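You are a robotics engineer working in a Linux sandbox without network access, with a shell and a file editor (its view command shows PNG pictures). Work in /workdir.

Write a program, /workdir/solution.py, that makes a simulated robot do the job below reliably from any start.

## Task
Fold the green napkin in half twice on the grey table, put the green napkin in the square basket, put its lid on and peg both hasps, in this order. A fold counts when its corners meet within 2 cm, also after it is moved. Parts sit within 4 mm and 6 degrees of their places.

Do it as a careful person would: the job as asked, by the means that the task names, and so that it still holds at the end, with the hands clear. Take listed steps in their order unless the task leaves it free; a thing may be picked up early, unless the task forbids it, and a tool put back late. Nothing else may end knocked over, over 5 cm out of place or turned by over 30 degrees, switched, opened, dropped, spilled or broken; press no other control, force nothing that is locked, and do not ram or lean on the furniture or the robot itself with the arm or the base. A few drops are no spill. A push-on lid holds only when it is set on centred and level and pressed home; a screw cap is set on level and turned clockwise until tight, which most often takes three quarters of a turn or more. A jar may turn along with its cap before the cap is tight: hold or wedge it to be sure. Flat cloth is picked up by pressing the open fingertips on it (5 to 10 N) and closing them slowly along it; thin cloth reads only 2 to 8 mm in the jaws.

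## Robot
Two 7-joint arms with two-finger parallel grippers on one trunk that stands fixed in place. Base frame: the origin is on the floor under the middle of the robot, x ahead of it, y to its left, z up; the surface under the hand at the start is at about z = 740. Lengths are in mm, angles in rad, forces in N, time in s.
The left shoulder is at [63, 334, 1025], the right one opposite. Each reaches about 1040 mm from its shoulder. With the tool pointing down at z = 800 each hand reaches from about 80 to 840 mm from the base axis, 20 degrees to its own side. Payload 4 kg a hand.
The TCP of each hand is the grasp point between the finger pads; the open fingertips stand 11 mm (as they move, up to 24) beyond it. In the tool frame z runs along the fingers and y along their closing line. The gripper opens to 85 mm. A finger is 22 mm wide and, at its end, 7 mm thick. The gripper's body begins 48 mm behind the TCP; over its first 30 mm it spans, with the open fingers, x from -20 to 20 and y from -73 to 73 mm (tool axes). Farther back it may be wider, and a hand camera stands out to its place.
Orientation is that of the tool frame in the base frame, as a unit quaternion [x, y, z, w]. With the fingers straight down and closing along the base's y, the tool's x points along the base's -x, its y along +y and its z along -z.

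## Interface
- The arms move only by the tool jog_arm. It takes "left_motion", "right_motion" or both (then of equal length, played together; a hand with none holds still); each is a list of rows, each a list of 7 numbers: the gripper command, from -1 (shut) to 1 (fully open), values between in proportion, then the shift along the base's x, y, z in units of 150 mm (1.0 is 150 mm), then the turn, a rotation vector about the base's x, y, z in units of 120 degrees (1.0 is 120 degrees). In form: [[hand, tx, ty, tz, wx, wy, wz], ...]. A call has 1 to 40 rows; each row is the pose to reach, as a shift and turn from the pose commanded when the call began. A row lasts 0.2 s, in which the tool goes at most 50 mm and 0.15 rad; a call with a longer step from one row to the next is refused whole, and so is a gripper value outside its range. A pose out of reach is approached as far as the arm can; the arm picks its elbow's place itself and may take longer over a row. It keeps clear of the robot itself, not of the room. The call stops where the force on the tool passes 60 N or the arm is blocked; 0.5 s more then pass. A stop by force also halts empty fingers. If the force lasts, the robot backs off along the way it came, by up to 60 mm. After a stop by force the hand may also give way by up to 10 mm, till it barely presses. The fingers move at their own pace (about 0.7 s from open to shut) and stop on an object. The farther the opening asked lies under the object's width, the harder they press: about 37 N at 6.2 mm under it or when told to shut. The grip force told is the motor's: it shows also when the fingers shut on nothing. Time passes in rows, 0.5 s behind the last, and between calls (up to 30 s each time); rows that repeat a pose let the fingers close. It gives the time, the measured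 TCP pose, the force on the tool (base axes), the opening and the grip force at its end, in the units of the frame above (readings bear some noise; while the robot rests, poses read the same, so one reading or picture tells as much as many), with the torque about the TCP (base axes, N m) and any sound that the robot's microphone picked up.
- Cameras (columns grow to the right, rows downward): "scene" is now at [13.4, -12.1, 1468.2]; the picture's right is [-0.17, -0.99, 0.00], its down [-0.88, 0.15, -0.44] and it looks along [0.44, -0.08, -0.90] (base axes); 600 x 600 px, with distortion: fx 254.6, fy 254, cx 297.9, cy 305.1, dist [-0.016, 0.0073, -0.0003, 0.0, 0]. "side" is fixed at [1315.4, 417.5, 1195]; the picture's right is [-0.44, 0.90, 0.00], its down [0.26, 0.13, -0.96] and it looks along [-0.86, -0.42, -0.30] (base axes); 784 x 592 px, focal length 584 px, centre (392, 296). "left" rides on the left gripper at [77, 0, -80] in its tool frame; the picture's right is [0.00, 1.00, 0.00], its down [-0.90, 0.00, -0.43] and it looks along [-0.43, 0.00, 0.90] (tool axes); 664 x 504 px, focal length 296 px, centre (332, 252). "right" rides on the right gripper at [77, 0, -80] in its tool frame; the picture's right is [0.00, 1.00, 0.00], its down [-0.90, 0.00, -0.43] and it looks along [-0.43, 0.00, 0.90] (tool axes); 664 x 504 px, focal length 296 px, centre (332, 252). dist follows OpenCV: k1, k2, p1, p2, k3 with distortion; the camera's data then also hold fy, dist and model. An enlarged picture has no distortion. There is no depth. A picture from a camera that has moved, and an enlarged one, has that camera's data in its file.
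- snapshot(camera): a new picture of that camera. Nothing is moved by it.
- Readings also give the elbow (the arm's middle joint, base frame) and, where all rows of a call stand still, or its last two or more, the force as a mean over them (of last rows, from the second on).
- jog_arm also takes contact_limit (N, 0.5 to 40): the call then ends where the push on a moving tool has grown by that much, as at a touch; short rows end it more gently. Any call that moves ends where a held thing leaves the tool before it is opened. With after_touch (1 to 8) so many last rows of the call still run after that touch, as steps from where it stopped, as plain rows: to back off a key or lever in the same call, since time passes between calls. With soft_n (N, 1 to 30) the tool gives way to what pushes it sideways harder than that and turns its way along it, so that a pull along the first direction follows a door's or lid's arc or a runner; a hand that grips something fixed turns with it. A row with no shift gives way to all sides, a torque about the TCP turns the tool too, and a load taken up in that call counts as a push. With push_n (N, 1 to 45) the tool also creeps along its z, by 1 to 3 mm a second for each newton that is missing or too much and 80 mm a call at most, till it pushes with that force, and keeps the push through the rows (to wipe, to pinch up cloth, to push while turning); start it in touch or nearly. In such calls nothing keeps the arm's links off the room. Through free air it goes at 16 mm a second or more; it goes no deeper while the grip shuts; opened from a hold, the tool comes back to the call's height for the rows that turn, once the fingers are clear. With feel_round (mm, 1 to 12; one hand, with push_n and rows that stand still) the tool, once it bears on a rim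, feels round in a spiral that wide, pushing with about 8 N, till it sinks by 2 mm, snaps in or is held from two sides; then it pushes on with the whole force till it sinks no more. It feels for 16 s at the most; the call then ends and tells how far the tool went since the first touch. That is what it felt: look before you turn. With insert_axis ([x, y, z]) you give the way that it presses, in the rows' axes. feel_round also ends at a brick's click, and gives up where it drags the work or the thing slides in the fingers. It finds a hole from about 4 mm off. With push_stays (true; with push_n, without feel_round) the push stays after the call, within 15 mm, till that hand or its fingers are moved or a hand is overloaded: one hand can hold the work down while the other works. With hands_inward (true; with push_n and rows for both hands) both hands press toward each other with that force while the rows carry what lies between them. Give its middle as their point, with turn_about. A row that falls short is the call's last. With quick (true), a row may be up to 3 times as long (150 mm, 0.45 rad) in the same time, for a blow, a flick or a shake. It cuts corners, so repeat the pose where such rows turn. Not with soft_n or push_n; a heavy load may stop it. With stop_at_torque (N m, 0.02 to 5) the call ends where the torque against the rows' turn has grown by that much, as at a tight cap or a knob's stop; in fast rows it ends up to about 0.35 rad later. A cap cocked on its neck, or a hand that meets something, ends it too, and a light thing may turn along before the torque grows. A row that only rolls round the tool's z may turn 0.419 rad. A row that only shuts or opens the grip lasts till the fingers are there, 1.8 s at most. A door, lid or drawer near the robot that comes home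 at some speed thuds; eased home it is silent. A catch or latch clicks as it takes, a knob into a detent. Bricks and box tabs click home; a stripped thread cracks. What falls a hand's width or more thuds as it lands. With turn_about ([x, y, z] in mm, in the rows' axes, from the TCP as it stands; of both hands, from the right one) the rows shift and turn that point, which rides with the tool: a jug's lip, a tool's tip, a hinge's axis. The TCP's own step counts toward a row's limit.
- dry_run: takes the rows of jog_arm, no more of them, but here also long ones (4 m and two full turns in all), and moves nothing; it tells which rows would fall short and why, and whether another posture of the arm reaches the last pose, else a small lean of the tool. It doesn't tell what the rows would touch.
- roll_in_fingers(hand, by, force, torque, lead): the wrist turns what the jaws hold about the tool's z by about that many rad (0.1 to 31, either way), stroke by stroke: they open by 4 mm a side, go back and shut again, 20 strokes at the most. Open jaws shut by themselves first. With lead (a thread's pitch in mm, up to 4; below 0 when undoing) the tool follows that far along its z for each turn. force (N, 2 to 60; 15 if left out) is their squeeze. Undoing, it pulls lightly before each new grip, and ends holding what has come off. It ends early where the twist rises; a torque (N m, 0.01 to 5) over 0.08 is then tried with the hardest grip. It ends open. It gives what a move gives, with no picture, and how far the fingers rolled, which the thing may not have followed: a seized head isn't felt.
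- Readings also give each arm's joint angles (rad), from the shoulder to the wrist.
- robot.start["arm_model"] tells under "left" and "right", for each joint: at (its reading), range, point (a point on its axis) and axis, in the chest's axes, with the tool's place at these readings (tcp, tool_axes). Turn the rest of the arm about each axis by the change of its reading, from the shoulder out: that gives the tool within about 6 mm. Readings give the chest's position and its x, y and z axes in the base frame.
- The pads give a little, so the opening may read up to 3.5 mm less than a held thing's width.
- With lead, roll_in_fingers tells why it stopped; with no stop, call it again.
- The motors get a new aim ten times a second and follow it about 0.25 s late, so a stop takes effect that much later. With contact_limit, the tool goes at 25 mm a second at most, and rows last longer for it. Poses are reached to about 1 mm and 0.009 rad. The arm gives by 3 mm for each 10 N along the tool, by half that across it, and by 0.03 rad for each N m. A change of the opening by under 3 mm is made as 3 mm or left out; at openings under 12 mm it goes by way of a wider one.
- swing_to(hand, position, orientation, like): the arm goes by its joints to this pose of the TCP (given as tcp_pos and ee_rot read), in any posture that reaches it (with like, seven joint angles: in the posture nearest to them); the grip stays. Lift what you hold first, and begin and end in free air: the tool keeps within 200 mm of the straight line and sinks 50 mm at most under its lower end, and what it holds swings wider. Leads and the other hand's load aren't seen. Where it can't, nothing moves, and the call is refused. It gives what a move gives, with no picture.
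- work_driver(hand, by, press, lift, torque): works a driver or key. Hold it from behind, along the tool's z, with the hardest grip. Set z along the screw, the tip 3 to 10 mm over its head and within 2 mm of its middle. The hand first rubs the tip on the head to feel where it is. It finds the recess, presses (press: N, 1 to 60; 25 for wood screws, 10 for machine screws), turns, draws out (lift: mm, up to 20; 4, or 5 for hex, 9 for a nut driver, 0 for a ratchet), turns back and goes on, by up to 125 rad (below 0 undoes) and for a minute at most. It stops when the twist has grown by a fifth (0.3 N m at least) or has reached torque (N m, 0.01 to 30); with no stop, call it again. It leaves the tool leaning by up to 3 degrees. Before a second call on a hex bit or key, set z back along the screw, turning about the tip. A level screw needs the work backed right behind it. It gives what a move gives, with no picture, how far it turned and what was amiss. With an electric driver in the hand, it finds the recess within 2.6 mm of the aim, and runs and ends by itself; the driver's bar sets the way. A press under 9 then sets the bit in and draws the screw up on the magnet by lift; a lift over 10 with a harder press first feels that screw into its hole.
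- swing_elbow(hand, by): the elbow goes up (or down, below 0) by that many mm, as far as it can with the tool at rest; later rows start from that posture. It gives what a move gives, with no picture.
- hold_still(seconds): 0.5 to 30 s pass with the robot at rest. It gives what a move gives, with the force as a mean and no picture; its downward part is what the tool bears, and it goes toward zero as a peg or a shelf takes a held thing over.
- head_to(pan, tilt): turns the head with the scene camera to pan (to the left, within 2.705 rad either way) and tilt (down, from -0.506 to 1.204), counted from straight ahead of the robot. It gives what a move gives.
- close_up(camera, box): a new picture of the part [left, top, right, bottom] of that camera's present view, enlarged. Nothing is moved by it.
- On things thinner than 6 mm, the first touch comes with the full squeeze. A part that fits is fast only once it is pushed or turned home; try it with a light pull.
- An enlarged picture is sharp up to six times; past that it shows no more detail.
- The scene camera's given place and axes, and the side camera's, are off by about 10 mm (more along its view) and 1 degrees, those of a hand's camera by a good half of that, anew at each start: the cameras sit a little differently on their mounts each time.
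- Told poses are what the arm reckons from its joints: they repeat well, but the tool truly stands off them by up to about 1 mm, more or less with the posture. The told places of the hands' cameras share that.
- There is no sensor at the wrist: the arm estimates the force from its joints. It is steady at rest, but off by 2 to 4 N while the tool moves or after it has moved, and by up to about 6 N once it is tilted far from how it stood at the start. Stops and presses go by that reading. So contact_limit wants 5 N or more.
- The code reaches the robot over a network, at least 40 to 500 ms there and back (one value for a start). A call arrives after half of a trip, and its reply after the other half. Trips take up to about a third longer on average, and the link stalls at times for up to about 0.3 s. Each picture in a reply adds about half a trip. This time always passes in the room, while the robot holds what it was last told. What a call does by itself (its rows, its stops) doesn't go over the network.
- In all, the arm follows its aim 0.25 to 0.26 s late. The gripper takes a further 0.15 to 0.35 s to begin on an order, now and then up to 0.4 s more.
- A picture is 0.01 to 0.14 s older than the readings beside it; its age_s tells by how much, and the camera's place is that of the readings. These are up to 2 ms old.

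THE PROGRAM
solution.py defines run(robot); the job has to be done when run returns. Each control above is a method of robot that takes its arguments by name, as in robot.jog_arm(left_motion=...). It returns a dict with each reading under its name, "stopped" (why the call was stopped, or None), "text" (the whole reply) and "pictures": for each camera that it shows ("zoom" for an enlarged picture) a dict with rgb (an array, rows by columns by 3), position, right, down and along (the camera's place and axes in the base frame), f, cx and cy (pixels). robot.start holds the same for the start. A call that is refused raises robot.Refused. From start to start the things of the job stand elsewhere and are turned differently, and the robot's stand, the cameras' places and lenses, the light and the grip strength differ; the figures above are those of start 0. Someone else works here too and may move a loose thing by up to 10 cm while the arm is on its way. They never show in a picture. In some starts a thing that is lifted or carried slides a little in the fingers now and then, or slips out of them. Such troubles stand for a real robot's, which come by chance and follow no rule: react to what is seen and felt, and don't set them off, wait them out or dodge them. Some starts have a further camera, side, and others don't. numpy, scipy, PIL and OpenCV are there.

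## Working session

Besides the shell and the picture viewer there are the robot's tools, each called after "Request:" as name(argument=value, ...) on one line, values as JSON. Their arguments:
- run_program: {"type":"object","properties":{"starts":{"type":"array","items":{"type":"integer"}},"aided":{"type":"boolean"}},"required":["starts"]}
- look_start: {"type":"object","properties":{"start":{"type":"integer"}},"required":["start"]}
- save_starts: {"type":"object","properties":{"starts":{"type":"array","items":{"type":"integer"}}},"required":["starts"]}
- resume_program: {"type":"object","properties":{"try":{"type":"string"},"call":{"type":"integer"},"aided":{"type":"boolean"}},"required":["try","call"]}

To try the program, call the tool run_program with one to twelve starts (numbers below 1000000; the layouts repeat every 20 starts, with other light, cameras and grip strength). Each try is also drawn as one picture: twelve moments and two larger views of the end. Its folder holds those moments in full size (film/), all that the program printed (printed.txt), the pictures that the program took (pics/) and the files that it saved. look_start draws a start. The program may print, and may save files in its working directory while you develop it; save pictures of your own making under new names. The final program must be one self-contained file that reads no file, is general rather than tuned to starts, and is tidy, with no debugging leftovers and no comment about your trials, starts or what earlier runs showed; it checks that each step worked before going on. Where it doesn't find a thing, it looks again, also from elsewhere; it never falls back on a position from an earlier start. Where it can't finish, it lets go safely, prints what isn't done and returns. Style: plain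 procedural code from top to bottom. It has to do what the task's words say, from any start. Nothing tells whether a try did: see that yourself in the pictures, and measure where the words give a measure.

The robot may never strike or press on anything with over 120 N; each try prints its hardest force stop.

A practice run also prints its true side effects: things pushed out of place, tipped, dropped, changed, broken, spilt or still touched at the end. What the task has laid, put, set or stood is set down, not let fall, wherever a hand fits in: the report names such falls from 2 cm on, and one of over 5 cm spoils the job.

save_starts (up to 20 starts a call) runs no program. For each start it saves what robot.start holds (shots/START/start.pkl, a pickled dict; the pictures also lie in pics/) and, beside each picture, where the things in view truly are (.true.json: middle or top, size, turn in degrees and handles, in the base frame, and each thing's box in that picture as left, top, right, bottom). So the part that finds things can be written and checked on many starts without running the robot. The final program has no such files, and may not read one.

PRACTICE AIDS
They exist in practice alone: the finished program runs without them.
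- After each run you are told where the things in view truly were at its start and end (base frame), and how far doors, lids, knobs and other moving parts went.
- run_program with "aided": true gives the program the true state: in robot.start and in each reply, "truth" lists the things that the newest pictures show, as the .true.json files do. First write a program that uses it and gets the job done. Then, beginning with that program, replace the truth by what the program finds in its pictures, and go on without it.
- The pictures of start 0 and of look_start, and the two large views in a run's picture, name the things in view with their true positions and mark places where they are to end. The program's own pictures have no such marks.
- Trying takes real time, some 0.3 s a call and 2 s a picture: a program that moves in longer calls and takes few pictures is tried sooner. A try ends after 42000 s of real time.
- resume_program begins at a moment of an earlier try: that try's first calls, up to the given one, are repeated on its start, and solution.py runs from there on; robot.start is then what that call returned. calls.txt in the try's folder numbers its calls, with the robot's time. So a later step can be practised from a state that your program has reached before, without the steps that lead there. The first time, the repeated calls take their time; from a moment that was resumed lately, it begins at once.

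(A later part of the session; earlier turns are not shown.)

```bash
cd /workdir; cat prog/a_base.py
```

```text
"""Folds the green napkin twice, puts it in the square basket, puts the lid on and pegs both hasps.

Lengths are in mm in the base frame. The hand cameras do all the finding.
"""
import itertools
import re

import cv2
import numpy as np
from scipy.ndimage import map_coordinates
from scipy.optimize import least_squares
from scipy.spatial.transform import Rotation

HANDS = ("left", "right")
SIDE = {"left": 1, "right": -1}
SHOULDER = {"left": np.array([60.0, 335.0, 1025.0]), "right": np.array([60.0, -335.0, 1025.0])}
UP = np.array([0.0, 0.0, 1.0])
TIP = 24.3            # from the TCP to the shut fingertips
WRIST = 309.5         # from the TCP back to the wrist's middle
TABLE_Z = 740.0
LID_Z = 752.0         # top of the lid on the table
RIM_Z = 800.0         # top of the basket
SHUT_Z = 804.0        # top of the lid on the basket
BASKET = 236.0        # side of the basket and of its lid
HASP = 135.0          # from their middle to a hasp's hole
NAPKIN = 352.0
CHECK = 47.5          # period of the napkin's pattern
CHECK_SHIFT = 14.75   # from the middle of a green check to the napkin's middle, either way
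FOLD_SHIFT = 4.0      # the first fold is taken this much short of the middle, as the second one draws its near half out
FOLD_LEAN = 0.45      # how far the hands lean back as they lay the first fold down
CORNERS = np.array([[1, 1], [1, -1], [-1, -1], [-1, 1]])  # far left, far right, near right, near left

now = {}
grip = {"left": 85.0, "right": 85.0}
camera = {hand: dict(error=np.zeros(6), white=None) for hand in HANDS}
scene = {}
dice = np.random.default_rng(1)


class Failed(Exception):
    """A step that can't be finished."""


# ---------------------------------------------------------------- geometry

def at(xy, z):
    return np.array([xy[0], xy[1], z], float)


def unit(angle):
    return np.array([np.cos(angle), np.sin(angle)])


def axes_of(yaw):
    """Rows: the way along yaw and the way to its left."""
    return np.array([unit(yaw), unit(yaw + np.pi / 2)])


def heading(v):
    return np.arctan2(v[1], v[0])


def length(v):
    return np.linalg.norm(v, axis=-1)


def nearest(value, to, period):
    return to + (value - to + period / 2) % period - period / 2


def rectangle(centre, yaw, long, wide):
    return centre + CORNERS * (long / 2, wide / 2) @ axes_of(yaw)


def outlines(thing):
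    """The square of the basket or the lid, and the strip that takes in its hasps."""
    return [rectangle(*thing, BASKET, BASKET), rectangle(*thing, 2 * HASP + 34, 44)]


def inside(polygon, point):
    """How far the point lies inside the polygon; below 0 outside."""
    return cv2.pointPolygonTest(polygon.astype(np.float32), tuple(map(float, point)), True)


def area(polygon):
    return cv2.contourArea(polygon.astype(np.float32))


# ---------------------------------------------------------------- moving

def note(reply):
    now.update({key: value for key, value in reply.items() if key != "pictures"})
    return reply


def where(hand):
    return np.array(now[hand + "_tcp_pos"], float)


def facing(hand):
    return Rotation.from_quat(now[hand + "_ee_rot"])


def gap(hand):
    return now[hand + "_gripper_width"]


def tip_of(hand):
    return where(hand) + TIP * facing(hand).apply(UP)


def yaw_of(hand):
    return heading(facing(hand).apply([1, 0, 0]))


def leaning(lean):
    return Rotation.from_rotvec([-lean[1], lean[0], 0])


def tool(yaw, lean=(0, 0)):
    """Fingers down, the camera toward yaw, the wrist leaning by lean (rad along x and y)."""
    return leaning(lean) * Rotation.from_euler("xz", [np.pi, yaw])


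def bearing(hand, xy):
    return heading(xy[:2] - SHOULDER[hand][:2])


def reaches(hand, pos, rot):
    return 272 < length(pos - WRIST * rot.apply(UP) - SHOULDER[hand]) < 718


def pose(hand, tip, rot):
    """The pose with the shut fingertips at tip, leaning from rot only as far as the arm's reach needs."""
    wrist = tip - (TIP + WRIST) * rot.apply(UP) - SHOULDER[hand]
    way = unit(heading(wrist)) * (1 if length(wrist) < 500 else -1)
    for extra in np.arange(0, 1.2, 0.03):
        leant = leaning(extra * way) * rot
        if reaches(hand, tip - TIP * leant.apply(UP), leant):
            break
    return tip - TIP * leant.apply(UP), leant


def play(robot, tracks, cloth=False, **options):
    """Sends rows of (position, orientation, opening) for one hand or both, in as many calls as they need.

    Cloth that sags in the jaws reads like a thing that has left them, so with cloth that stop is passed over.
    """
    while True:
        for_first = [max(length(t[0][0] - where(h)) / 49, (t[0][1] * facing(h).inv()).magnitude() / 0.145) for h, t in tracks.items()]
        shares = np.linspace(0, 1, int(max(for_first)) + 2)[1:-1]
        for hand, track in tracks.items():
            pos, rot, width = track[0]
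            turn = (rot * facing(hand).inv()).as_rotvec()
            track[:0] = [(where(hand) + s * (pos - where(hand)), Rotation.from_rotvec(s * turn) * facing(hand), width) for s in shares]
        turned = np.max([[(rot * facing(h).inv()).magnitude() for _, rot, _ in t[:40]] for h, t in tracks.items()], axis=0)
        count = np.argmax(np.r_[turned > 2.8, True])
        motions = {hand + "_motion": [[float(np.clip(width / 42.5 - 1, -1, 1)), *((pos - where(hand)) / 150).tolist(),
                                       *((rot * facing(hand).inv()).as_rotvec() / np.radians(120)).tolist()]
                                      for pos, rot, width in track[:count]] for hand, track in tracks.items()}
        stopped = note(robot.jog_arm(**motions, **options))["stopped"]
        grip.update({hand: track[count - 1][2] for hand, track in tracks.items()})
        if stopped: log('stopped', stopped[:120])  #D
        if stopped and not (cloth and "left the tool" in stopped):
            return stopped
        if stopped:
            count = int(re.search(r"row (\d+)", stopped)[1])
        tracks = {hand: track[count:] for hand, track in tracks.items()}
        if not any(tracks.values()):
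            return None


def move(robot, speed=230.0, **goals):
    """Goes through each hand's list of (position, orientation, opening); None or nothing keeps a value.

    The hands turn the way round that their wrists allow. Gives the reason of a stop, else None.
    """
    options = {key: goals.pop(key) for key in list(goals) if key not in HANDS}
    state = {hand: (where(hand), facing(hand), grip[hand]) for hand in goals}
    tracks = {hand: [] for hand in goals}
    for leg in zip(*goals.values()):
        ends, turns, rows = {}, {}, 1
        for hand, goal in zip(goals, leg):
            ends[hand] = tuple(old if new is None else new for old, new in zip(state[hand], (*goal, None, None)))
            easy = tool(bearing(hand, (state[hand][0] + ends[hand][0]) / 2))
            turns[hand] = easy, (state[hand][1] * easy.inv()).as_rotvec(), (ends[hand][1] * easy.inv()).as_rotvec()
            rows = max(rows, length(ends[hand][0] - state[hand][0]) / (0.2 * speed), length(turns[hand][2] - turns[hand][1]) / 0.135)
        for hand, (easy, a, b) in turns.items():
            for s in np.linspace(0, 1, int(np.ceil(rows)) + 1)[1:]:
                tracks[hand].append((state[hand][0] + s * (ends[hand][0] - state[hand][0]), Rotation.from_rotvec(a + s * (b - a)) * easy, ends[hand][2]))
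        state = ends
    stopped = play(robot, tracks, **options)
    short(state, stopped, options)  #D
    return stopped


def stand_ready(robot, hand):
    """Swings the arm up over the table with its elbow high, unless it stands so. In that posture the arms have most room."""
    joints = now[hand + "_joint angles"]
    if joints[1] > 0.05 and abs(joints[2]) < 0.7 and abs(joints[4]) < 0.7:
        return
    log('SWING', hand, J(joints, 1))  #D
    pos, rot = np.array([530.0, SIDE[hand] * 310, 1060]), tool(0)
    if where(hand)[2] < 920:
        move(robot, **{hand: [pose(hand, at(tip_of(hand), 920), facing(hand))]})
    try:
        note(robot.swing_to(hand=hand, position=pos.tolist(), orientation=rot.as_quat().tolist(), like=[0, 0.4, 0, 1.4, 0, 1.3, 0]))
    except robot.Refused:
        log('REFUSED')  #D
        move(robot, **{hand: [(pos, rot)]})


def step_aside(robot, hand):
    move(robot, **{hand: [(at(where(hand), max(where(hand)[2], 930)),), (at((480, scene["lane"] + SIDE[hand] * 380), 1030), tool(0))]})


# ---------------------------------------------------------------- seeing

def corrected(pic, error):
    """The picture with its camera shifted (mm) and turned (rad) in its own axes."""
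    axes = np.array([pic["right"], pic["down"], pic["along"]]).T
    right, down, along = (axes @ Rotation.from_rotvec(error[3:]).as_matrix()).T
    return dict(pic, position=pic["position"] + axes @ error[:3], right=right, down=down, along=along)


def white_in(pic):
    """The colour that the grey table has in this picture."""
    rgb = pic["rgb"][:290].reshape(-1, 3) + 3.0
    ratios = rgb / rgb[:, 1:2]
    return np.median(ratios[(rgb[:, 1] > 70) & (np.abs(ratios - (0.93, 1, 1.05)) < 0.2).all(1)], axis=0)


def photo(robot, hand):
    pic = note(robot.snapshot(camera=hand))["pictures"][hand]
    keep(pic, hand)  #D
    if camera[hand]["white"] is None:
        camera[hand]["white"] = white_in(pic)
    return dict(corrected(pic, camera[hand]["error"]), white=camera[hand]["white"])


def look_down(robot, hand, xy, z, yaw=0.0):
    """A picture from straight above xy, which the open fingers leave free."""
    move(robot, **{hand: [pose(hand, at(xy - 55 * unit(yaw), z - TIP), tool(yaw, -0.2 * unit(yaw))) + (85,)]})
    return photo(robot, hand)


def project(pic, points):
    d = points - pic["position"]
    depth = np.maximum(d @ pic["along"], 1)
    return np.stack([pic["cx"] + pic["f"] * (d @ pic["right"]) / depth, pic["cy"] + pic["f"] * (d @ pic["down"]) / depth], -1)


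def on_plane(pic, uv, z):
    rays = np.outer(uv[:, 0] - pic["cx"], pic["right"]) + np.outer(uv[:, 1] - pic["cy"], pic["down"]) + pic["f"] * np.asarray(pic["along"])
    return (pic["position"] + rays * ((z - pic["position"][2]) / rays[:, 2])[:, None])[:, :2]


def top_view(pic, centre, half, z, step=1.0, yaw=0.0):
    """The picture laid on the level z round centre: rows along yaw, columns to its left."""
    steps = np.arange(-half, half + step / 2, step)
    xy = centre + np.stack(np.meshgrid(steps, steps, indexing="ij"), -1) @ axes_of(yaw)
    uv = project(pic, np.dstack([xy, np.full(xy.shape[:2], z)])).astype(np.float32) - 0.5
    return cv2.remap(pic["rgb"], uv[..., 0], uv[..., 1], cv2.INTER_LINEAR)


def tints(pic, *view):
    """Red and blue against green in a top view; both are 1 for the table and for whatever is too dark to tell."""
    rgb = (cv2.GaussianBlur(top_view(pic, *view).astype(np.float32), (0, 0), 1) + 3) / pic["white"]
    lit = rgb.max(2) > 28
    return np.where(lit, rgb[..., 0] / rgb[..., 1], 1), np.where(lit, rgb[..., 2] / rgb[..., 1], 1)


def disc(radius):
    return cv2.getStructuringElement(cv2.MORPH_ELLIPSE, (2 * radius + 1, 2 * radius + 1))


def opened(mask, radius):
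    return cv2.morphologyEx(mask.astype(np.uint8), cv2.MORPH_OPEN, disc(radius))


def paint(shape, polygons):
    mask = np.zeros(shape, np.uint8)
    for polygon in polygons:
        cv2.fillConvexPoly(mask, cv2.convexHull(np.round(polygon[:, ::-1]).astype(np.int32)), 1)
    return mask


def patches(mask, centre, step=1.0):
    """The outlines in the mask of a top view, the largest first."""
    contours = cv2.findContours(mask.astype(np.uint8), cv2.RETR_EXTERNAL, cv2.CHAIN_APPROX_NONE)[0]
    return sorted((centre + (c[:, 0, ::-1] - (len(mask) - 1) / 2) * step for c in contours), key=area, reverse=True)


def mount_error(pics, centre, z):
    """The shift and turn of a hand camera with which its pictures of a flat patterned thing agree best."""
    sift = cv2.SIFT_create(1500, contrastThreshold=0.01)
    found = []
    for pic in pics:
        keys, looks = sift.detectAndCompute(cv2.cvtColor(top_view(pic, centre, 200, z, 0.8), cv2.COLOR_RGB2GRAY), None)
        xy = (np.array([key.pt[::-1] for key in keys]) - 0.25) * 0.8 - 200 + centre
        uv = project(pic, np.c_[xy, np.full(len(xy), z)])
        seen = (uv > 8).all(1) & (uv < (656, 295)).all(1)
        found.append((uv[seen], xy[seen], looks[seen]))
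    pairs = []
    for i, j in zip(*np.tril_indices(len(pics), -1)):
        best = cv2.BFMatcher().knnMatch(found[i][2], found[j][2], k=2)
        a, b = np.array([(p.queryIdx, p.trainIdx) for p, q in best if p.distance < 0.75 * q.distance], int).reshape(-1, 2).T
        near = length(found[i][1][a] - found[j][1][b]) < 45
        pairs.append((i, j, found[i][0][a[near]], found[j][0][b[near]]))

    def misses(error):
        cams = [corrected(pic, error) for pic in pics]
        return np.concatenate([(on_plane(cams[i], a, z) - on_plane(cams[j], b, z)).ravel() for i, j, a, b in pairs])

    error = np.zeros(6)
    for scale in (6, 2, 0.5):
        error = least_squares(misses, error, loss="cauchy", f_scale=scale, x_scale=[1, 1, 1, 0.003, 0.003, 0.003]).x
    agree = length(misses(error).reshape(-1, 2)) < 1.5
    log('CAL', error.round(3).tolist(), agree.sum(), len(agree))  #D
    return error if agree.sum() > 60 and agree.mean() > 0.5 else None
```

```bash
cd /workdir; cat prog/b_see.py prog/c_things.py
```

```text
# ---------------------------------------------------------------- finding the basket, the lid and the pegs

def is_tan(red, blue):
    return (red > 0.98) & (red < 1.8) & (blue > 0.48) & (blue < 0.85) & (red - blue > 0.2)


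def is_brown(red, blue):
    return (red > 1.3) & (red < 1.85) & (red + blue > 2.1)


def plaited_in(pic, guess, top):
    """Fits a plaited square at the level top. Gives its (middle, way to a hasp), its side and the share of its edge seen."""
    red, blue = tints(pic, guess, 320, top)
    tan = cv2.GaussianBlur(is_tan(red, blue).astype(np.float32), (0, 0), 2.5)
    best = -np.inf
    for yaw in np.radians(np.arange(0, 90, 3)):
        inner, edge, outer = (paint((131, 131), [rectangle(65, yaw, side / 3, side / 3)]).astype(np.float32) for side in (190, BASKET, 275))
        scores = cv2.matchTemplate(tan[2::3, 2::3], 2 * edge - inner - outer, cv2.TM_CCORR)
        if scores.max() > best:
            best, fit = scores.max(), [*(3 * np.array(np.unravel_index(scores.argmax(), scores.shape)) + 197), yaw, BASKET]

    def misses(fit):
        along = np.r_[-110:-25:4, 26:111:4]
        points = np.concatenate([fit[:2] + np.c_[np.full(len(along), fit[3] / 2), along] @ axes_of(fit[2] + k * np.pi / 2) for k in range(4)])
        return map_coordinates(tan, points.T, order=1) - 0.5

    fit = least_squares(misses, fit, loss="cauchy", f_scale=0.15, x_scale=[1, 1, 0.01, 1]).x
    brown = is_brown(red, blue)
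    hasps = [(paint(brown.shape, [rectangle(fit[:2], yaw, 2 * HASP + 34, 34)]) & brown).sum() for yaw in (fit[2], fit[2] + np.pi / 2)]
    yaw = nearest(fit[2] + np.argmax(hasps) * np.pi / 2, 0, np.pi)
    return (guess + fit[:2] - 320, yaw), fit[3], np.mean(np.abs(misses(fit)) < 0.25)


def is_red(red, blue):
    return (red > 1.5) & (blue > np.maximum(1.26 - red / 4, 0.72))


def middle_of(patch):
    moments = cv2.moments(patch.astype(np.float32))
    return np.array([moments["m10"], moments["m01"]]) / moments["m00"]


def knob_in(pic, guess, z):
    """The middle of the round brown patch that has plaiting all round it, or None."""
    red, blue = tints(pic, guess, 160, z, 0.5)
    for patch in patches(opened(is_brown(red, blue), 8), guess, 0.5):
        if 250 < area(patch) < 1300:
            ring = 2 * (middle_of(patch) + 34 * unit(np.arange(0, 2 * np.pi, 0.2)).T - guess + 160)
            if map_coordinates(is_tan(red, blue).astype(float), ring.T, order=0).mean() > 0.85:
                return middle_of(patch)
    return None


def pegs_in(pic, centre, half, z):
    """For each red peg, the middle of its head at the level z and the way from there to the end of its shank."""
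    red, blue = tints(pic, centre, half, z, 0.5)
    pegs = []
    for patch in patches(opened(is_red(red, blue), 4), centre, 0.5):
        if 250 < area(patch) < 1300:
            points = middle_of(patch) + np.mgrid[-20:20:0.7, -20:20:0.7].reshape(2, -1).T
            depths = np.array([inside(patch, point) for point in points])
            head = points[depths > depths.max() - 1].mean(0)
            reach = length(patch - head)
            pegs.append((head, patch[reach > reach.max() - 2].mean(0) - head))
    return pegs


# ---------------------------------------------------------------- finding the napkin

def cloth_in(pic, centre, half, z):
    """The green checks and the yellow stripes between them in a top view, with the gaps that glare leaves closed."""
    red, blue = tints(pic, centre, half, z)
    green = opened((red < 0.68) & (blue < 0.93), 1)
    yellow = blue < np.where(red > 1.1, 0.5, 0.68)
    return cv2.morphologyEx(opened(green | yellow & cv2.dilate(green, disc(26)), 2), cv2.MORPH_CLOSE, disc(7))


def edge_line(rim, a, b):
    """A point and the direction of the outline's straight edge that runs from near a to near b."""
    along, across = axes_of(heading(b - a))
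    near = rim[((rim - a) @ along > 25) & ((rim - b) @ along < -25) & (np.abs((rim - a) @ across) < 25)]
    if len(near) < 20:
        return a, along
    vx, vy, x, y = cv2.fitLine(near.astype(np.float32), cv2.DIST_HUBER, 1, 0.01, 0.01).ravel()
    return np.array([x, y]), np.array([vx, vy])


def crossing(a, b):
    return a[0] + a[1] * np.linalg.lstsq(np.c_[a[1], -b[1]], b[0] - a[0], rcond=None)[0][0]


def corners_of(rim, ahead=0.0):
    """The corners of a four-sided outline, in the order of CORNERS for one who looks along ahead."""
    centre, size, angle = cv2.minAreaRect(rim.astype(np.float32))
    yaw = nearest(np.radians(angle), ahead, np.pi / 2)
    box = rectangle(np.array(centre), yaw, *(size if abs(np.cos(yaw - np.radians(angle))) > 0.5 else size[::-1]))
    edges = [edge_line(rim, box[i - 1], box[i]) for i in range(4)]
    return np.array([crossing(edges[i], edges[(i + 1) % 4]) for i in range(4)])


def lie_of(corners):
    """The way from the near edge to the far one."""
    ahead, left = CORNERS.T @ corners
    return heading(ahead + (left[1], -left[0]))


def on_pattern(pic, guess, yaw, spot, pattern, z):
    """Finds a spot of the napkin, counted from its middle along yaw and across, by the checks beside it.

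    The checks repeat, so the guess must be right within half of their period. Gives the place and their contrast.
    """
    count = 48
    wave = np.exp(2j * np.pi * (np.arange(count) - (count - 1) / 2) / count)
    inset = 34 * spot / (NAPKIN / 2)
    for _ in range(2):
        red = tints(pic, guess - inset @ axes_of(yaw), CHECK * (count - 1) / count / 2, z, CHECK / count, yaw)[0]
        stripes = -np.array([red.mean(1) @ wave, red.mean(0) @ wave]) / count
        green = np.angle(stripes) * CHECK / (2 * np.pi) - inset
        guess = guess + nearest(green + pattern + spot, 0, CHECK) @ axes_of(yaw)
    return guess, np.abs(stripes).min()


# ---------------------------------------------------------------- looking round, and making room

def find_plaited(robot, hand, top):
    """The middle of the outermost plaited thing on this hand's side of the table."""
    for x, y in ((540, 260), (440, 420), (660, 380), (560, 80)):
        centre = np.array([x, SIDE[hand] * y])
        tan = opened(is_tan(*tints(look_down(robot, hand, centre, 1090), centre, 420, top, 2)), 2)
        found = [middle_of(cv2.convexHull(patch.astype(np.float32))) for patch in patches(tan, centre, 2) if 0.4 < area(patch) / BASKET ** 2 < 2]
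        if found:
            return max(found, key=lambda middle: SIDE[hand] * middle[1])
    raise Failed("the lid or the basket is not in sight")


def calibrate(robot):
    """Finds the lid and the basket, and from several views of them how the hand cameras sit on their mounts."""
    for _ in range(3):
        scene.update(lid=(find_plaited(robot, "left", LID_Z), 0), basket=(find_plaited(robot, "right", RIM_Z), 0))
        targets = {"left": (scene["lid"][0], LID_Z), "right": (scene["basket"][0], TABLE_Z + 5)}
        pics = {hand: [] for hand in HANDS}
        for x, y, z, yaw in ((-70, 0, 1030, 0), (0, 70, 960, -1.2), (30, 0, 900, 0), (0, -70, 960, 1.3)):
            move(robot, **{h: [pose(h, at(targets[h][0] + (x, SIDE[h] * y), z), tool(SIDE[h] * yaw))] for h in HANDS})
            for hand in HANDS:
                pics[hand].append(corrected(photo(robot, hand), np.zeros(6)))
        errors = {hand: mount_error(pics[hand], *targets[hand]) for hand in HANDS}
        if all(error is not None for error in errors.values()):
            for hand in HANDS:
                camera[hand]["error"] = errors[hand]
            return
    raise Failed("the hand cameras' views do not agree")


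def locate(robot, hand, name, top, looks=5):
    """Finds the basket or the lid anew from above. Gives the picture if it lies level with its top at that height."""
    guess, yaw = scene[name]
    for look in range(looks):
        pic = look_down(robot, hand, guess, 1075, nearest(yaw, 0, np.pi / 2))
        thing, side, seen = plaited_in(pic, guess, top)
        log('LOCATE', name, top, J(thing[0], 1), '%.1f side %.1f seen %.2f' % (np.degrees(thing[1]), side, seen), truth(name))  #D
        if seen > 0.3:
            guess, yaw = scene[name] = thing
        else:
            guess = scene[name][0] + 130 * unit(2.1 * look)
        if seen > 0.75 and abs(side - BASKET - 2) < 5 and length(guess - pic["position"][:2]) < 50:
            return pic
    return None


def locate_basket(robot):
    pic = locate(robot, "right", "basket", RIM_Z)
    if pic is None:
        raise Failed("the basket is not in sight")
    return pic


def holes():
    centre, yaw = scene["lid"]
    return [centre + side * HASP * unit(yaw) for side in (-1, 1)]


def loose_in(pic, centre, half, z):
    """The pegs in a picture that are not in a hasp."""
    pegged = on_plane(pic, project(pic, np.array([at(hole, SHUT_Z + 12) for hole in holes()])), z)
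    return [peg for peg in pegs_in(pic, centre, half, z) if length(pegged - peg[0]).min() > 12]


def loose_pegs(robot, count):
    """Looks round the basket till it has seen so many loose pegs. Gives their heads."""
    found = []
    for shift in ((-200, 0), (-200, 200), (-200, -180), (0, 250), (0, 0), (200, 100), (200, -150), (0, -250), (0, 500)):
        centre = scene["basket"][0] + shift
        seen = [head for head, _ in loose_in(look_down(robot, "right", centre, 1040), centre, 320, TABLE_Z + 34)]
        found += [head for head in seen if all(length(head - other) > 32 for other in found)]
        if len(found) >= count:
            log('PEGS', J(found), truth('peg'))  #D
            return found
    raise Failed("a peg is not in sight")


def carry_lid(robot, hand, xy, yaw, top):
    """Takes the lid by its knob and sets it down at xy and yaw with its top at that height. Tells if it came to rest there."""
    centre, turn = scene["lid"][0], nearest(yaw - scene["lid"][1], 0, np.pi)
    facing_first = (bearing(hand, centre) + bearing(hand, xy) - turn) / 2
    knob = knob_in(look_down(robot, hand, centre, 940, facing_first), centre, LID_Z + 22)
    log('KNOB', None if knob is None else J(knob - centre, 1))  #D
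    if knob is None or length(knob - centre) > 25:
        scene["lid"] = (centre if knob is None else knob, scene["lid"][1])
        return False
    knob = centre if length(knob - centre) < 4 else knob
    move(robot, **{hand: [(at(knob, 870), tool(facing_first), 50)]})
    move(robot, contact_limit=6, **{hand: [(at(knob, LID_Z + 14),)]})
    move(robot, **{hand: [(where(hand) + 8 * UP,), (None, None, 0)]})
    taken = where(hand)[2]
    rep('knob', [hand])  #D
    down = False
    if 20 < gap(hand) < 30:
        level = TIP + 5 + top
        high = max(taken, level) + 25
        move(robot, **{hand: [(at(knob, high),), (at(xy, high), tool(facing_first + turn))]})
        down = gap(hand) > 20 and set_down(robot, hand, xy, level)
        if top > LID_Z and gap(hand) > 20 and not down:
            move(robot, **{hand: [(at(where(hand), high),), (at(knob, high), tool(facing_first)), (at(knob, taken + 12),)]})
            set_down(robot, hand, knob, taken)
        scene["lid"] = (where(hand)[:2], scene["lid"][1] + yaw_of(hand) - facing_first)
    move(robot, **{hand: [(None, None, 55), (at(where(hand), 900),)]})
    return down


def set_down(robot, hand, xy, level):
    """Lowers what the hand holds till it bears, and feels it home if that is above the level. Tells if it got there."""
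    move(robot, contact_limit=6, **{hand: [(at(xy, level - 8),)]})
    rep('touch %.1f' % (where(hand)[2] - level), [hand])  #D
    for _ in range(2):
        if where(hand)[2] < level + 2.2 or where(hand)[2] > level + 28 or level < RIM_Z:
            break
        play(robot, {hand: [(where(hand), facing(hand), 0)] * 3}, push_n=9, feel_round=4, insert_axis=[0, 0, -1])
        play(robot, {hand: [(where(hand) + 3 * UP, facing(hand), 0)]})
        move(robot, contact_limit=6, **{hand: [(at(where(hand), level - 8),)]})
        rep('felt %.1f' % (where(hand)[2] - level), [hand])  #D
    return where(hand)[2] < level + 2.2


def shift_lid(robot, hand, xy, yaw, will_do):
    """Moves the lid on the table toward xy and yaw, till its place will do."""
    for _ in range(5):
        if locate(robot, hand, "lid", LID_Z, 3) and will_do(scene["lid"]):
            return
        carry_lid(robot, hand, xy, yaw, LID_Z)
    raise Failed("the lid could not be moved")


def clear_lane(robot):
    """Sets a lane for the napkin beside the basket and the pegs, and moves the lid out of it."""
    locate_basket(robot)
    pegs = np.array(loose_pegs(robot, 2))
    scene["near"] = min(scene.get("near", np.inf), pegs[:, 0].min() - 25)
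    scene["lane"] = lane = max(np.vstack(outlines(scene["basket"]))[:, 1].max(), pegs[:, 1].max() + 30) + 215
    shift_lid(robot, "left", np.array([max(scene["lid"][0][0], 420), lane + 215 + BASKET / 2]), 0,
              lambda lid: np.vstack(outlines(lid))[:, 1].min() > lane + 205)
```

```bash
cd /workdir; cat prog/d_cloth.py
```

```text
# ---------------------------------------------------------------- handling cloth

def two_hands(left, right):
    """A hold: the middle of two fingertip places, their span and their line from right to left. The cameras face outward."""
    return dict(hands=HANDS, middle=(left + right) / 2, span=length(left - right), line=nearest(heading(left - right), np.pi / 2, 2 * np.pi), turned=["right"])


def one_hand(hand, spot, yaw):
    return dict(hands=(hand,), middle=spot, span=0, line=yaw, turned=[])


def poses_of(hold, z, lean=(0, 0), width=None, **changes):
    """Each hand's pose in a hold, with its fingertips at the height z."""
    hold = {**hold, **changes}
    poses = {}
    for hand in hold["hands"]:
        out = SIDE[hand] * unit(hold["line"]) * (hold["span"] > 0)
        rot = tool(hold["line"] + np.pi * (hand in hold["turned"]), lean + 0.03 * out)
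        poses[hand] = pose(hand, at(hold["middle"] + hold["span"] / 2 * out, z), rot) + (width,)
    return poses


def carry(robot, steps, **options):
    return move(robot, cloth=True, **{hand: [poses[hand] for poses in steps] for hand in steps[0]}, **options)


def bring(robot, hold, z, middle, line, top, lean=(0, 0)):
    """Lifts the held cloth from z to top while it turns and goes to its new place."""
    carry(robot, [poses_of(hold, z + (top - z) * rise, s * np.array(lean), middle=hold["middle"] + s * (middle - hold["middle"]),
                           line=hold["line"] + s * (line - hold["line"])) for s, rise in ((0.25, 0.4), (0.5, 0.75), (0.75, 1), (1, 1))])
    hold.update(middle=middle, line=line)


def stroke(robot, hold, rows, **options):
    """Both hands alike: rows of a shift from where they stand and an opening."""
    return play(robot, {h: [(where(h) + shift, facing(h), width) for shift, width in rows] for h in hold["hands"]}, cloth=True, **options)


def shortening(width):
    """How much the fingertips draw back at this opening."""
    return 57.15 - np.sqrt(57.15 ** 2 - (width / 2 - 5) ** 2)


def holds_cloth(hold):
    return min(map(gap, hold["hands"])) > 1.3


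def let_go(robot, hold):
    """Lowers whatever is held to the table, opens and rises."""
    move(robot, cloth=True, **{h: [pose(h, at(tip_of(h), TABLE_Z + 22), tool(yaw_of(h))), (None, None, 50), (None,), pose(h, at(tip_of(h), 860), tool(yaw_of(h)))]
                               for h in hold["hands"]})


def pinch(robot, hold, width, level=TABLE_Z):
    """Presses the open fingertips on the cloth, gathers a ridge between them and takes hold of it."""
    steps = [poses_of(hold, z, width=width) for z in (level + 90, level + 4 - shortening(width))]
    if carry(robot, steps) or any(length(where(hand) - goal[0]) > 25 for hand, goal in steps[1].items()):
        stroke(robot, hold, [(40 * UP, width), (80 * UP, width)])
        return False
    stroke(robot, hold, [(0 * UP, w) for w in np.r_[[width] * 4, np.linspace(width, 14, int((width - 14) / 6) + 1)]], push_n=9)
    stroke(robot, hold, [(8 * UP, 17)])
    stroke(robot, hold, [(0 * UP, 0)])
    if max(map(gap, hold["hands"])) > 9:
        note(robot.hold_still(seconds=1))
    rep('PINCH')  #D
    if not holds_cloth(hold):
        let_go(robot, hold)
        return False
    return True


def set_free(robot, hand):
    """Opens a little and draws the fingers back along themselves, so that the cloth stays as it lies."""
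    back = -45 * facing(hand).apply(UP)
    move(robot, speed=120, **{hand: [(None, None, 22), (None,), (where(hand) + back,), pose(hand, tip_of(hand) + back + 50 * UP, tool(yaw_of(hand)))]})


# ---------------------------------------------------------------- spreading the napkin

def survey(robot, aside=0.0):
    """The napkin's outline as both hands see it from above the lane, and their pictures."""
    for shift in [(0, aside)] * 3 + [(150, 0), (0, -200), (0, 200), (-120, 0)]:
        centre = np.array([480, scene["lane"]]) + shift
        for hand in HANDS:
            stand_ready(robot, hand)
        move(robot, **{h: [pose(h, at(centre + (0, SIDE[h] * 130), 1026), tool(SIDE[h] * np.pi / 2)) + (50,)] for h in HANDS})
        views = {hand: photo(robot, hand) for hand in HANDS}
        cloth, other = np.zeros((2, 661, 661), bool)
        for hand, half in (("left", np.s_[:, 330:]), ("right", np.s_[:, :330])):
            red, blue = tints(views[hand], centre, 330, LID_Z)
            other[half] = (opened(is_tan(red, blue), 14) | opened(is_red(red, blue), 6))[half]
            cloth[half] = cloth_in(views[hand], centre, 330, TABLE_Z + 1)[half]
        if any(np.abs(patch[:, 1] - scene["lane"]).min() < 185 and patch[:, 0].max() > scene["near"] for patch in patches(other, centre)):
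            log('INTRUDER')  #D
            clear_lane(robot)
            continue
        rims = patches(cloth, centre)
        if rims and area(rims[0]) > 0.1 * NAPKIN ** 2:
            return rims[0], views
    raise Failed("the napkin is not in sight")


def find_edge(robot):
    """The table may be used up to the pegs, and on to its near edge if the robot's dark base shows past that."""
    views = survey(robot)[1]
    xs = scene["near"] + np.arange(-235, 16)
    tops = [top_view(views[hand], np.array([xs[125], scene["lane"] + SIDE[hand] * 135]), 125, TABLE_Z).max(2) for hand in HANDS]
    dark = np.hstack([opened(top < 0.45 * np.median(top[-15:]), 4) for top in tops]).mean(1) > 0.1
    if dark[85:].any():
        scene["near"] = min(scene["near"], xs[dark].max() + 15)
    log('NEAR', scene['near'])  #D


def sides_of(rim, liking):
    """Pairs of the outline's tips with the way out across them, the likeliest edge of the napkin first."""
    tips = cv2.approxPolyDP(cv2.convexHull(rim.astype(np.float32)), 8, True)[:, 0]
    sides = []
    for i, j in zip(*np.triu_indices(len(tips), 1)):
        a, b = sorted((tips[i], tips[j]), key=lambda tip: -tip[1])
        way = unit(heading(a - b) + np.pi / 2)
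        way *= np.sign(way @ (a - rim.mean(0)))
        bulge = ((rim - a) @ way).max()
        dent = -min(0, *(inside(rim, point) for point in np.linspace(a, b, 12)))
        crooked = [np.mean([abs(inside(rim, tip - s * way)) for s in (25, 50, 75, 100, 125)]) for tip in (a, b)]
        score = min(length(a - b), NAPKIN - 14) - 1.2 * bulge - 0.6 * dent - 1.5 * np.minimum(crooked, 25).sum() + dice.normal(0, 6)
        score = a @ unit(0.95) + b @ unit(-0.95) if liking is None else score + liking(way)
        if 150 < length(a - b) < NAPKIN + 31:
            sides.append((score, a, b, way, max(crooked) + bulge < 14))
    return [side[1:] for side in sorted(sides, key=lambda side: -side[0])]


def pinch_spots(rim, line, footprint):
    """For each hand the places that it reaches with both fingers on the cloth and clear of the basket and the lid."""
    origin, axes = rim.mean(0), axes_of(line)
    cloth = cv2.fillPoly(np.zeros((601, 601), np.uint8), [np.round((rim - origin) @ axes.T + 300)[:, ::-1].astype(np.int32)], 1)
    blocked = paint(cloth.shape, [(polygon - origin) @ axes.T + 300 for polygon in outlines(scene["lid"]) + outlines(scene["basket"])])
    fits = cv2.erode(cloth, np.ones(footprint, np.uint8)) > cv2.dilate(blocked, np.ones((75, 135), np.uint8))
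    spots = origin + (np.argwhere(fits) - 300) @ axes
    return {h: spots[(spots[:, 0] > scene["near"] + 32) & (np.abs(length(spots - SHOULDER[h][:2]) - 488) < 224)] for h in HANDS}


def edge_hold(rim, liking):
    """A hold on the two ends of an edge, and whether that edge will face ahead (1) or back (-1)."""
    for a, b, way, clean in sides_of(rim, liking):
        spots = pinch_spots(rim, heading(a - b), (27, 75) if clean else (17, 65))
        if not all(map(len, spots.values())):
            continue
        for tips in sorted([(a, b), (b, a)], key=lambda tips: (tips[1] - tips[0]) @ (0.6 * np.sign(way[1]), 1)):
            found = np.array([spots[hand][length(spots[hand] - tip).argmin()] for hand, tip in zip(HANDS, tips)])
            hold = two_hands(*found)
            inward = {h for h, spot in zip(HANDS, found) if np.pi / 2 + SIDE[h] * (hold["line"] - np.pi / 2 - bearing(h, spot)) > 2.7}
            hold["turned"] = inward ^ {"right"}
            if length(found - tips).max() < 105 and hold["span"] > (190 if inward else 130) and np.sin(hold["line"]) > -0.35:
                return hold, np.sign(way @ unit(hold["line"] - np.pi / 2))
    return None


def tip_hold(rim, way, footprint=(17, 65)):
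    """A hold for one hand on the cloth's farthest part along way, and whether that faces ahead or back."""
    spots = pinch_spots(rim, np.pi / 2, footprint)
    for hand in HANDS[::1 if rim.mean(0)[1] + 100 * way[1] > 0 else -1]:
        if len(spots[hand]):
            hold = one_hand(hand, spots[hand][np.argmax(spots[hand] @ way)], np.pi / 2)
            return dict(hold, turned=["right"]), np.sign(way[0])
    return None


def away_from_fold(rim):
    """The way in from the outline's longest side, which in a doubled napkin is likely its fold."""
    tips = cv2.approxPolyDP(cv2.convexHull(rim.astype(np.float32)), 15, True)[:, 0]
    i = length(tips - np.roll(tips, 1, 0)).argmax()
    way = unit(heading(tips[i] - tips[i - 1]) + np.pi / 2)
    return way * np.sign(way @ (rim.mean(0) - tips[i]))


def pull_taut(robot, hold, z):
    """Draws the hands apart till the edge between them is taut. Gives the hold, which is one hand's if the other has lost it."""
    carry(robot, [poses_of(hold, z, span=345)], contact_limit=5)
    if holds_cloth(hold):
        return dict(hold, span=length(tip_of("left") - tip_of("right")) - 5)
    empty, hand = sorted(HANDS, key=gap)
    log('LOST', empty)  #D
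    move(robot, **{empty: [(None, None, 50)]})
    step_aside(robot, empty)
    return dict(hold, hands=(hand,), span=0)


def draw_out(robot, hold, ahead, z):
    """Hangs the held napkin up, pulls its edge taut and draws it out flat along the lane.

    Drawn ahead by two hands, it first hangs down before the table, whose edge strips curled corners open.
    """
    lane, near = scene["lane"], scene["near"]
    start = max(near + 495, 780) if ahead < 0 else np.clip(near - 70, 150, 235) if hold["span"] else 325
    hold["span"] *= 0.98
    carry(robot, [poses_of(hold, z)])
    bring(robot, hold, z, np.array([start, lane]), np.pi / 2, 1090)
    if hold["span"]:
        hold = pull_taut(robot, hold, 1090)
    if ahead < 0:
        path, end = [(start - 45, 1055), (start - 125, 1010)], max(near + 95, 365)
    elif hold["span"]:
        path, end = [(start, 970), (start + 65, 915), (start + 165, 835), (start + 265, 780)], max(near + 290, 635)
    else:
        path, end = [(325, 1090), (370, 1055), (450, 1010)], 725
    path += [(end, 770), (end, 760), (end - ahead * 18, 744)]
    carry(robot, [poses_of(hold, z, middle=np.array([x, lane])) for x, z in path], speed=200)
    rep('laid')  #D
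    rows = [(0, 0)] * 4 + [(w / 2, w) for w in (14, 23, 32, 41, 50)] + [(x, 50) for x in (40, 55, 70)]
    stroke(robot, hold, [(np.array([ahead * x, 0, -shortening(max(w, 10))]), w) for x, w in rows], push_n=9)
    rep('swept')  #D
    stroke(robot, hold, [(25 * UP, 50), (60 * UP, 50)])


def spread(robot, hold, ahead):
    log('HOLD', hold['hands'], J(hold['middle']), 'span %.0f line %.2f' % (hold['span'], hold['line']), hold['turned'], ahead)  #D
    for idle in set(HANDS) - set(hold["hands"]):
        step_aside(robot, idle)
    if not pinch(robot, hold, 50):
        return False
    draw_out(robot, hold, ahead, 800)
    return True


def press(robot, hold):
    """Presses the shut fingertips on the cloth, which takes a curl out."""
    if not carry(robot, [poses_of(hold, TABLE_Z + z, width=0) for z in (47, 17, 4)]):
        stroke(robot, hold, [(0 * UP, 0)] * 4, push_n=9)
    rep('PRESS', hold['hands'])  #D
    stroke(robot, hold, [(20 * UP, 0), (45 * UP, 0)])


def four_sided(rim):
    """The corners of the outline if it is about the square of the whole napkin, else None."""
    corners = corners_of(rim)
    sides = length(corners - np.roll(corners, 1, 0)) - NAPKIN
    stray = max(abs(inside(rim, point)) for i in range(4) for point in np.linspace(corners[i - 1], corners[i], 21)[3:-3])
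    log('SHAPE area %.2f' % (area(rim) / NAPKIN ** 2), J(sides), 'stray %.0f' % stray, truth('napkin'))  #D
    return corners if np.abs(sides).max() < 24 and stray < 10 else None


def read_pattern(views, corners):
    """By the checks: where the napkin's corners and the middles of its edges belong, and how its pattern lies."""
    spots = np.r_[CORNERS, (CORNERS + np.roll(CORNERS, -1, 0)) / 2]
    guesses = np.r_[corners, (corners + np.roll(corners, -1, 0)) / 2]
    readings = []
    for pattern in CORNERS * CHECK_SHIFT:
        places = np.array([on_pattern(views["left" if spot[1] > 0 else "right"], guess, lie_of(corners), spot * NAPKIN / 2, pattern, TABLE_Z + 2)[0]
                           for guess, spot in zip(guesses, spots)])
        readings.append((np.abs(places - guesses).sum(), places[:4], places[4:], pattern))
    return min(readings, key=lambda reading: reading[0])[1:]


def toward(way, bonus):
    return lambda out: bonus * (out @ way > 0.8)


def flatten(robot, liking):
    """Spreads the napkin till it lies flat with its corners out. Gives its corners, its edges' middles and its pattern.

    A tucked corner is turned to the near side and drawn over the table's edge; if it stays, it is turned on.
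    The cloth gives more along one diagonal, so it is also turned till its pattern lies the way that the folds need.
    """
    shares, tucked = [], None
    for _ in range(36):
        if now['t'] > V['limit']: raise Failed('time')  #D
        rim, views = survey(robot)
        outline = four_sided(rim)
        if outline is not None:
            corners, middles, pattern = read_pattern(views, outline)
            missing = np.array([-inside(rim, point) for point in np.r_[corners, middles]])
            sides = length(corners - np.roll(corners, 1, 0))
            skew = length(corners[0] - corners[2]) - length(corners[1] - corners[3])  #D
            log('FLAT missing', J(missing), 'sides', J(sides), 'skew %.0f' % skew, J(corners), J(pattern))  #D
            if np.abs(missing[4:]).max() < 8 and missing[:4].max() > 9:
                again, tucked = tucked == missing[:4].argmax(), missing[:4].argmax()
                far, side = CORNERS[tucked]
                liking = toward((0, dice.choice((-1, 1))) if again else (0, side) if far > 0 else (1, 0), 200)
            elif np.abs(missing).max() < 9:
                if pattern[0] * pattern[1] < 0:
                    liking = toward((0, 1 if scene["lane"] < 0 else -1), 200)
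                elif tucked is not None:
                    inward, tucked = (corners.mean(0) - corners) * 0.05, None
                    press(robot, two_hands(corners[3] + inward[3], corners[2] + inward[2]))
                    continue
                elif sides.min() > NAPKIN - 15 and np.abs(corners[:, 1] - scene["lane"]).max() < 212:
                    return corners, middles, pattern
        shares.append(area(rim) / NAPKIN ** 2)
        plan = None
        if len(shares) >= 3 and max(shares[-3:]) < 0.58 and min(shares[-2:]) > 0.37:
            plan, shares = tip_hold(rim, away_from_fold(rim), (71, 111)), []
        plan = plan or edge_hold(rim, liking) or tip_hold(rim, unit(dice.uniform(-np.pi, np.pi)))
        if plan and spread(robot, *plan):
            liking = toward((plan[1], 0), -70)
        elif plan and (liking or len(shares) > 1):
            liking = toward(plan[1] * unit(plan[0]["line"] - np.pi / 2), -100)
    raise Failed("the napkin would not lie flat")
```

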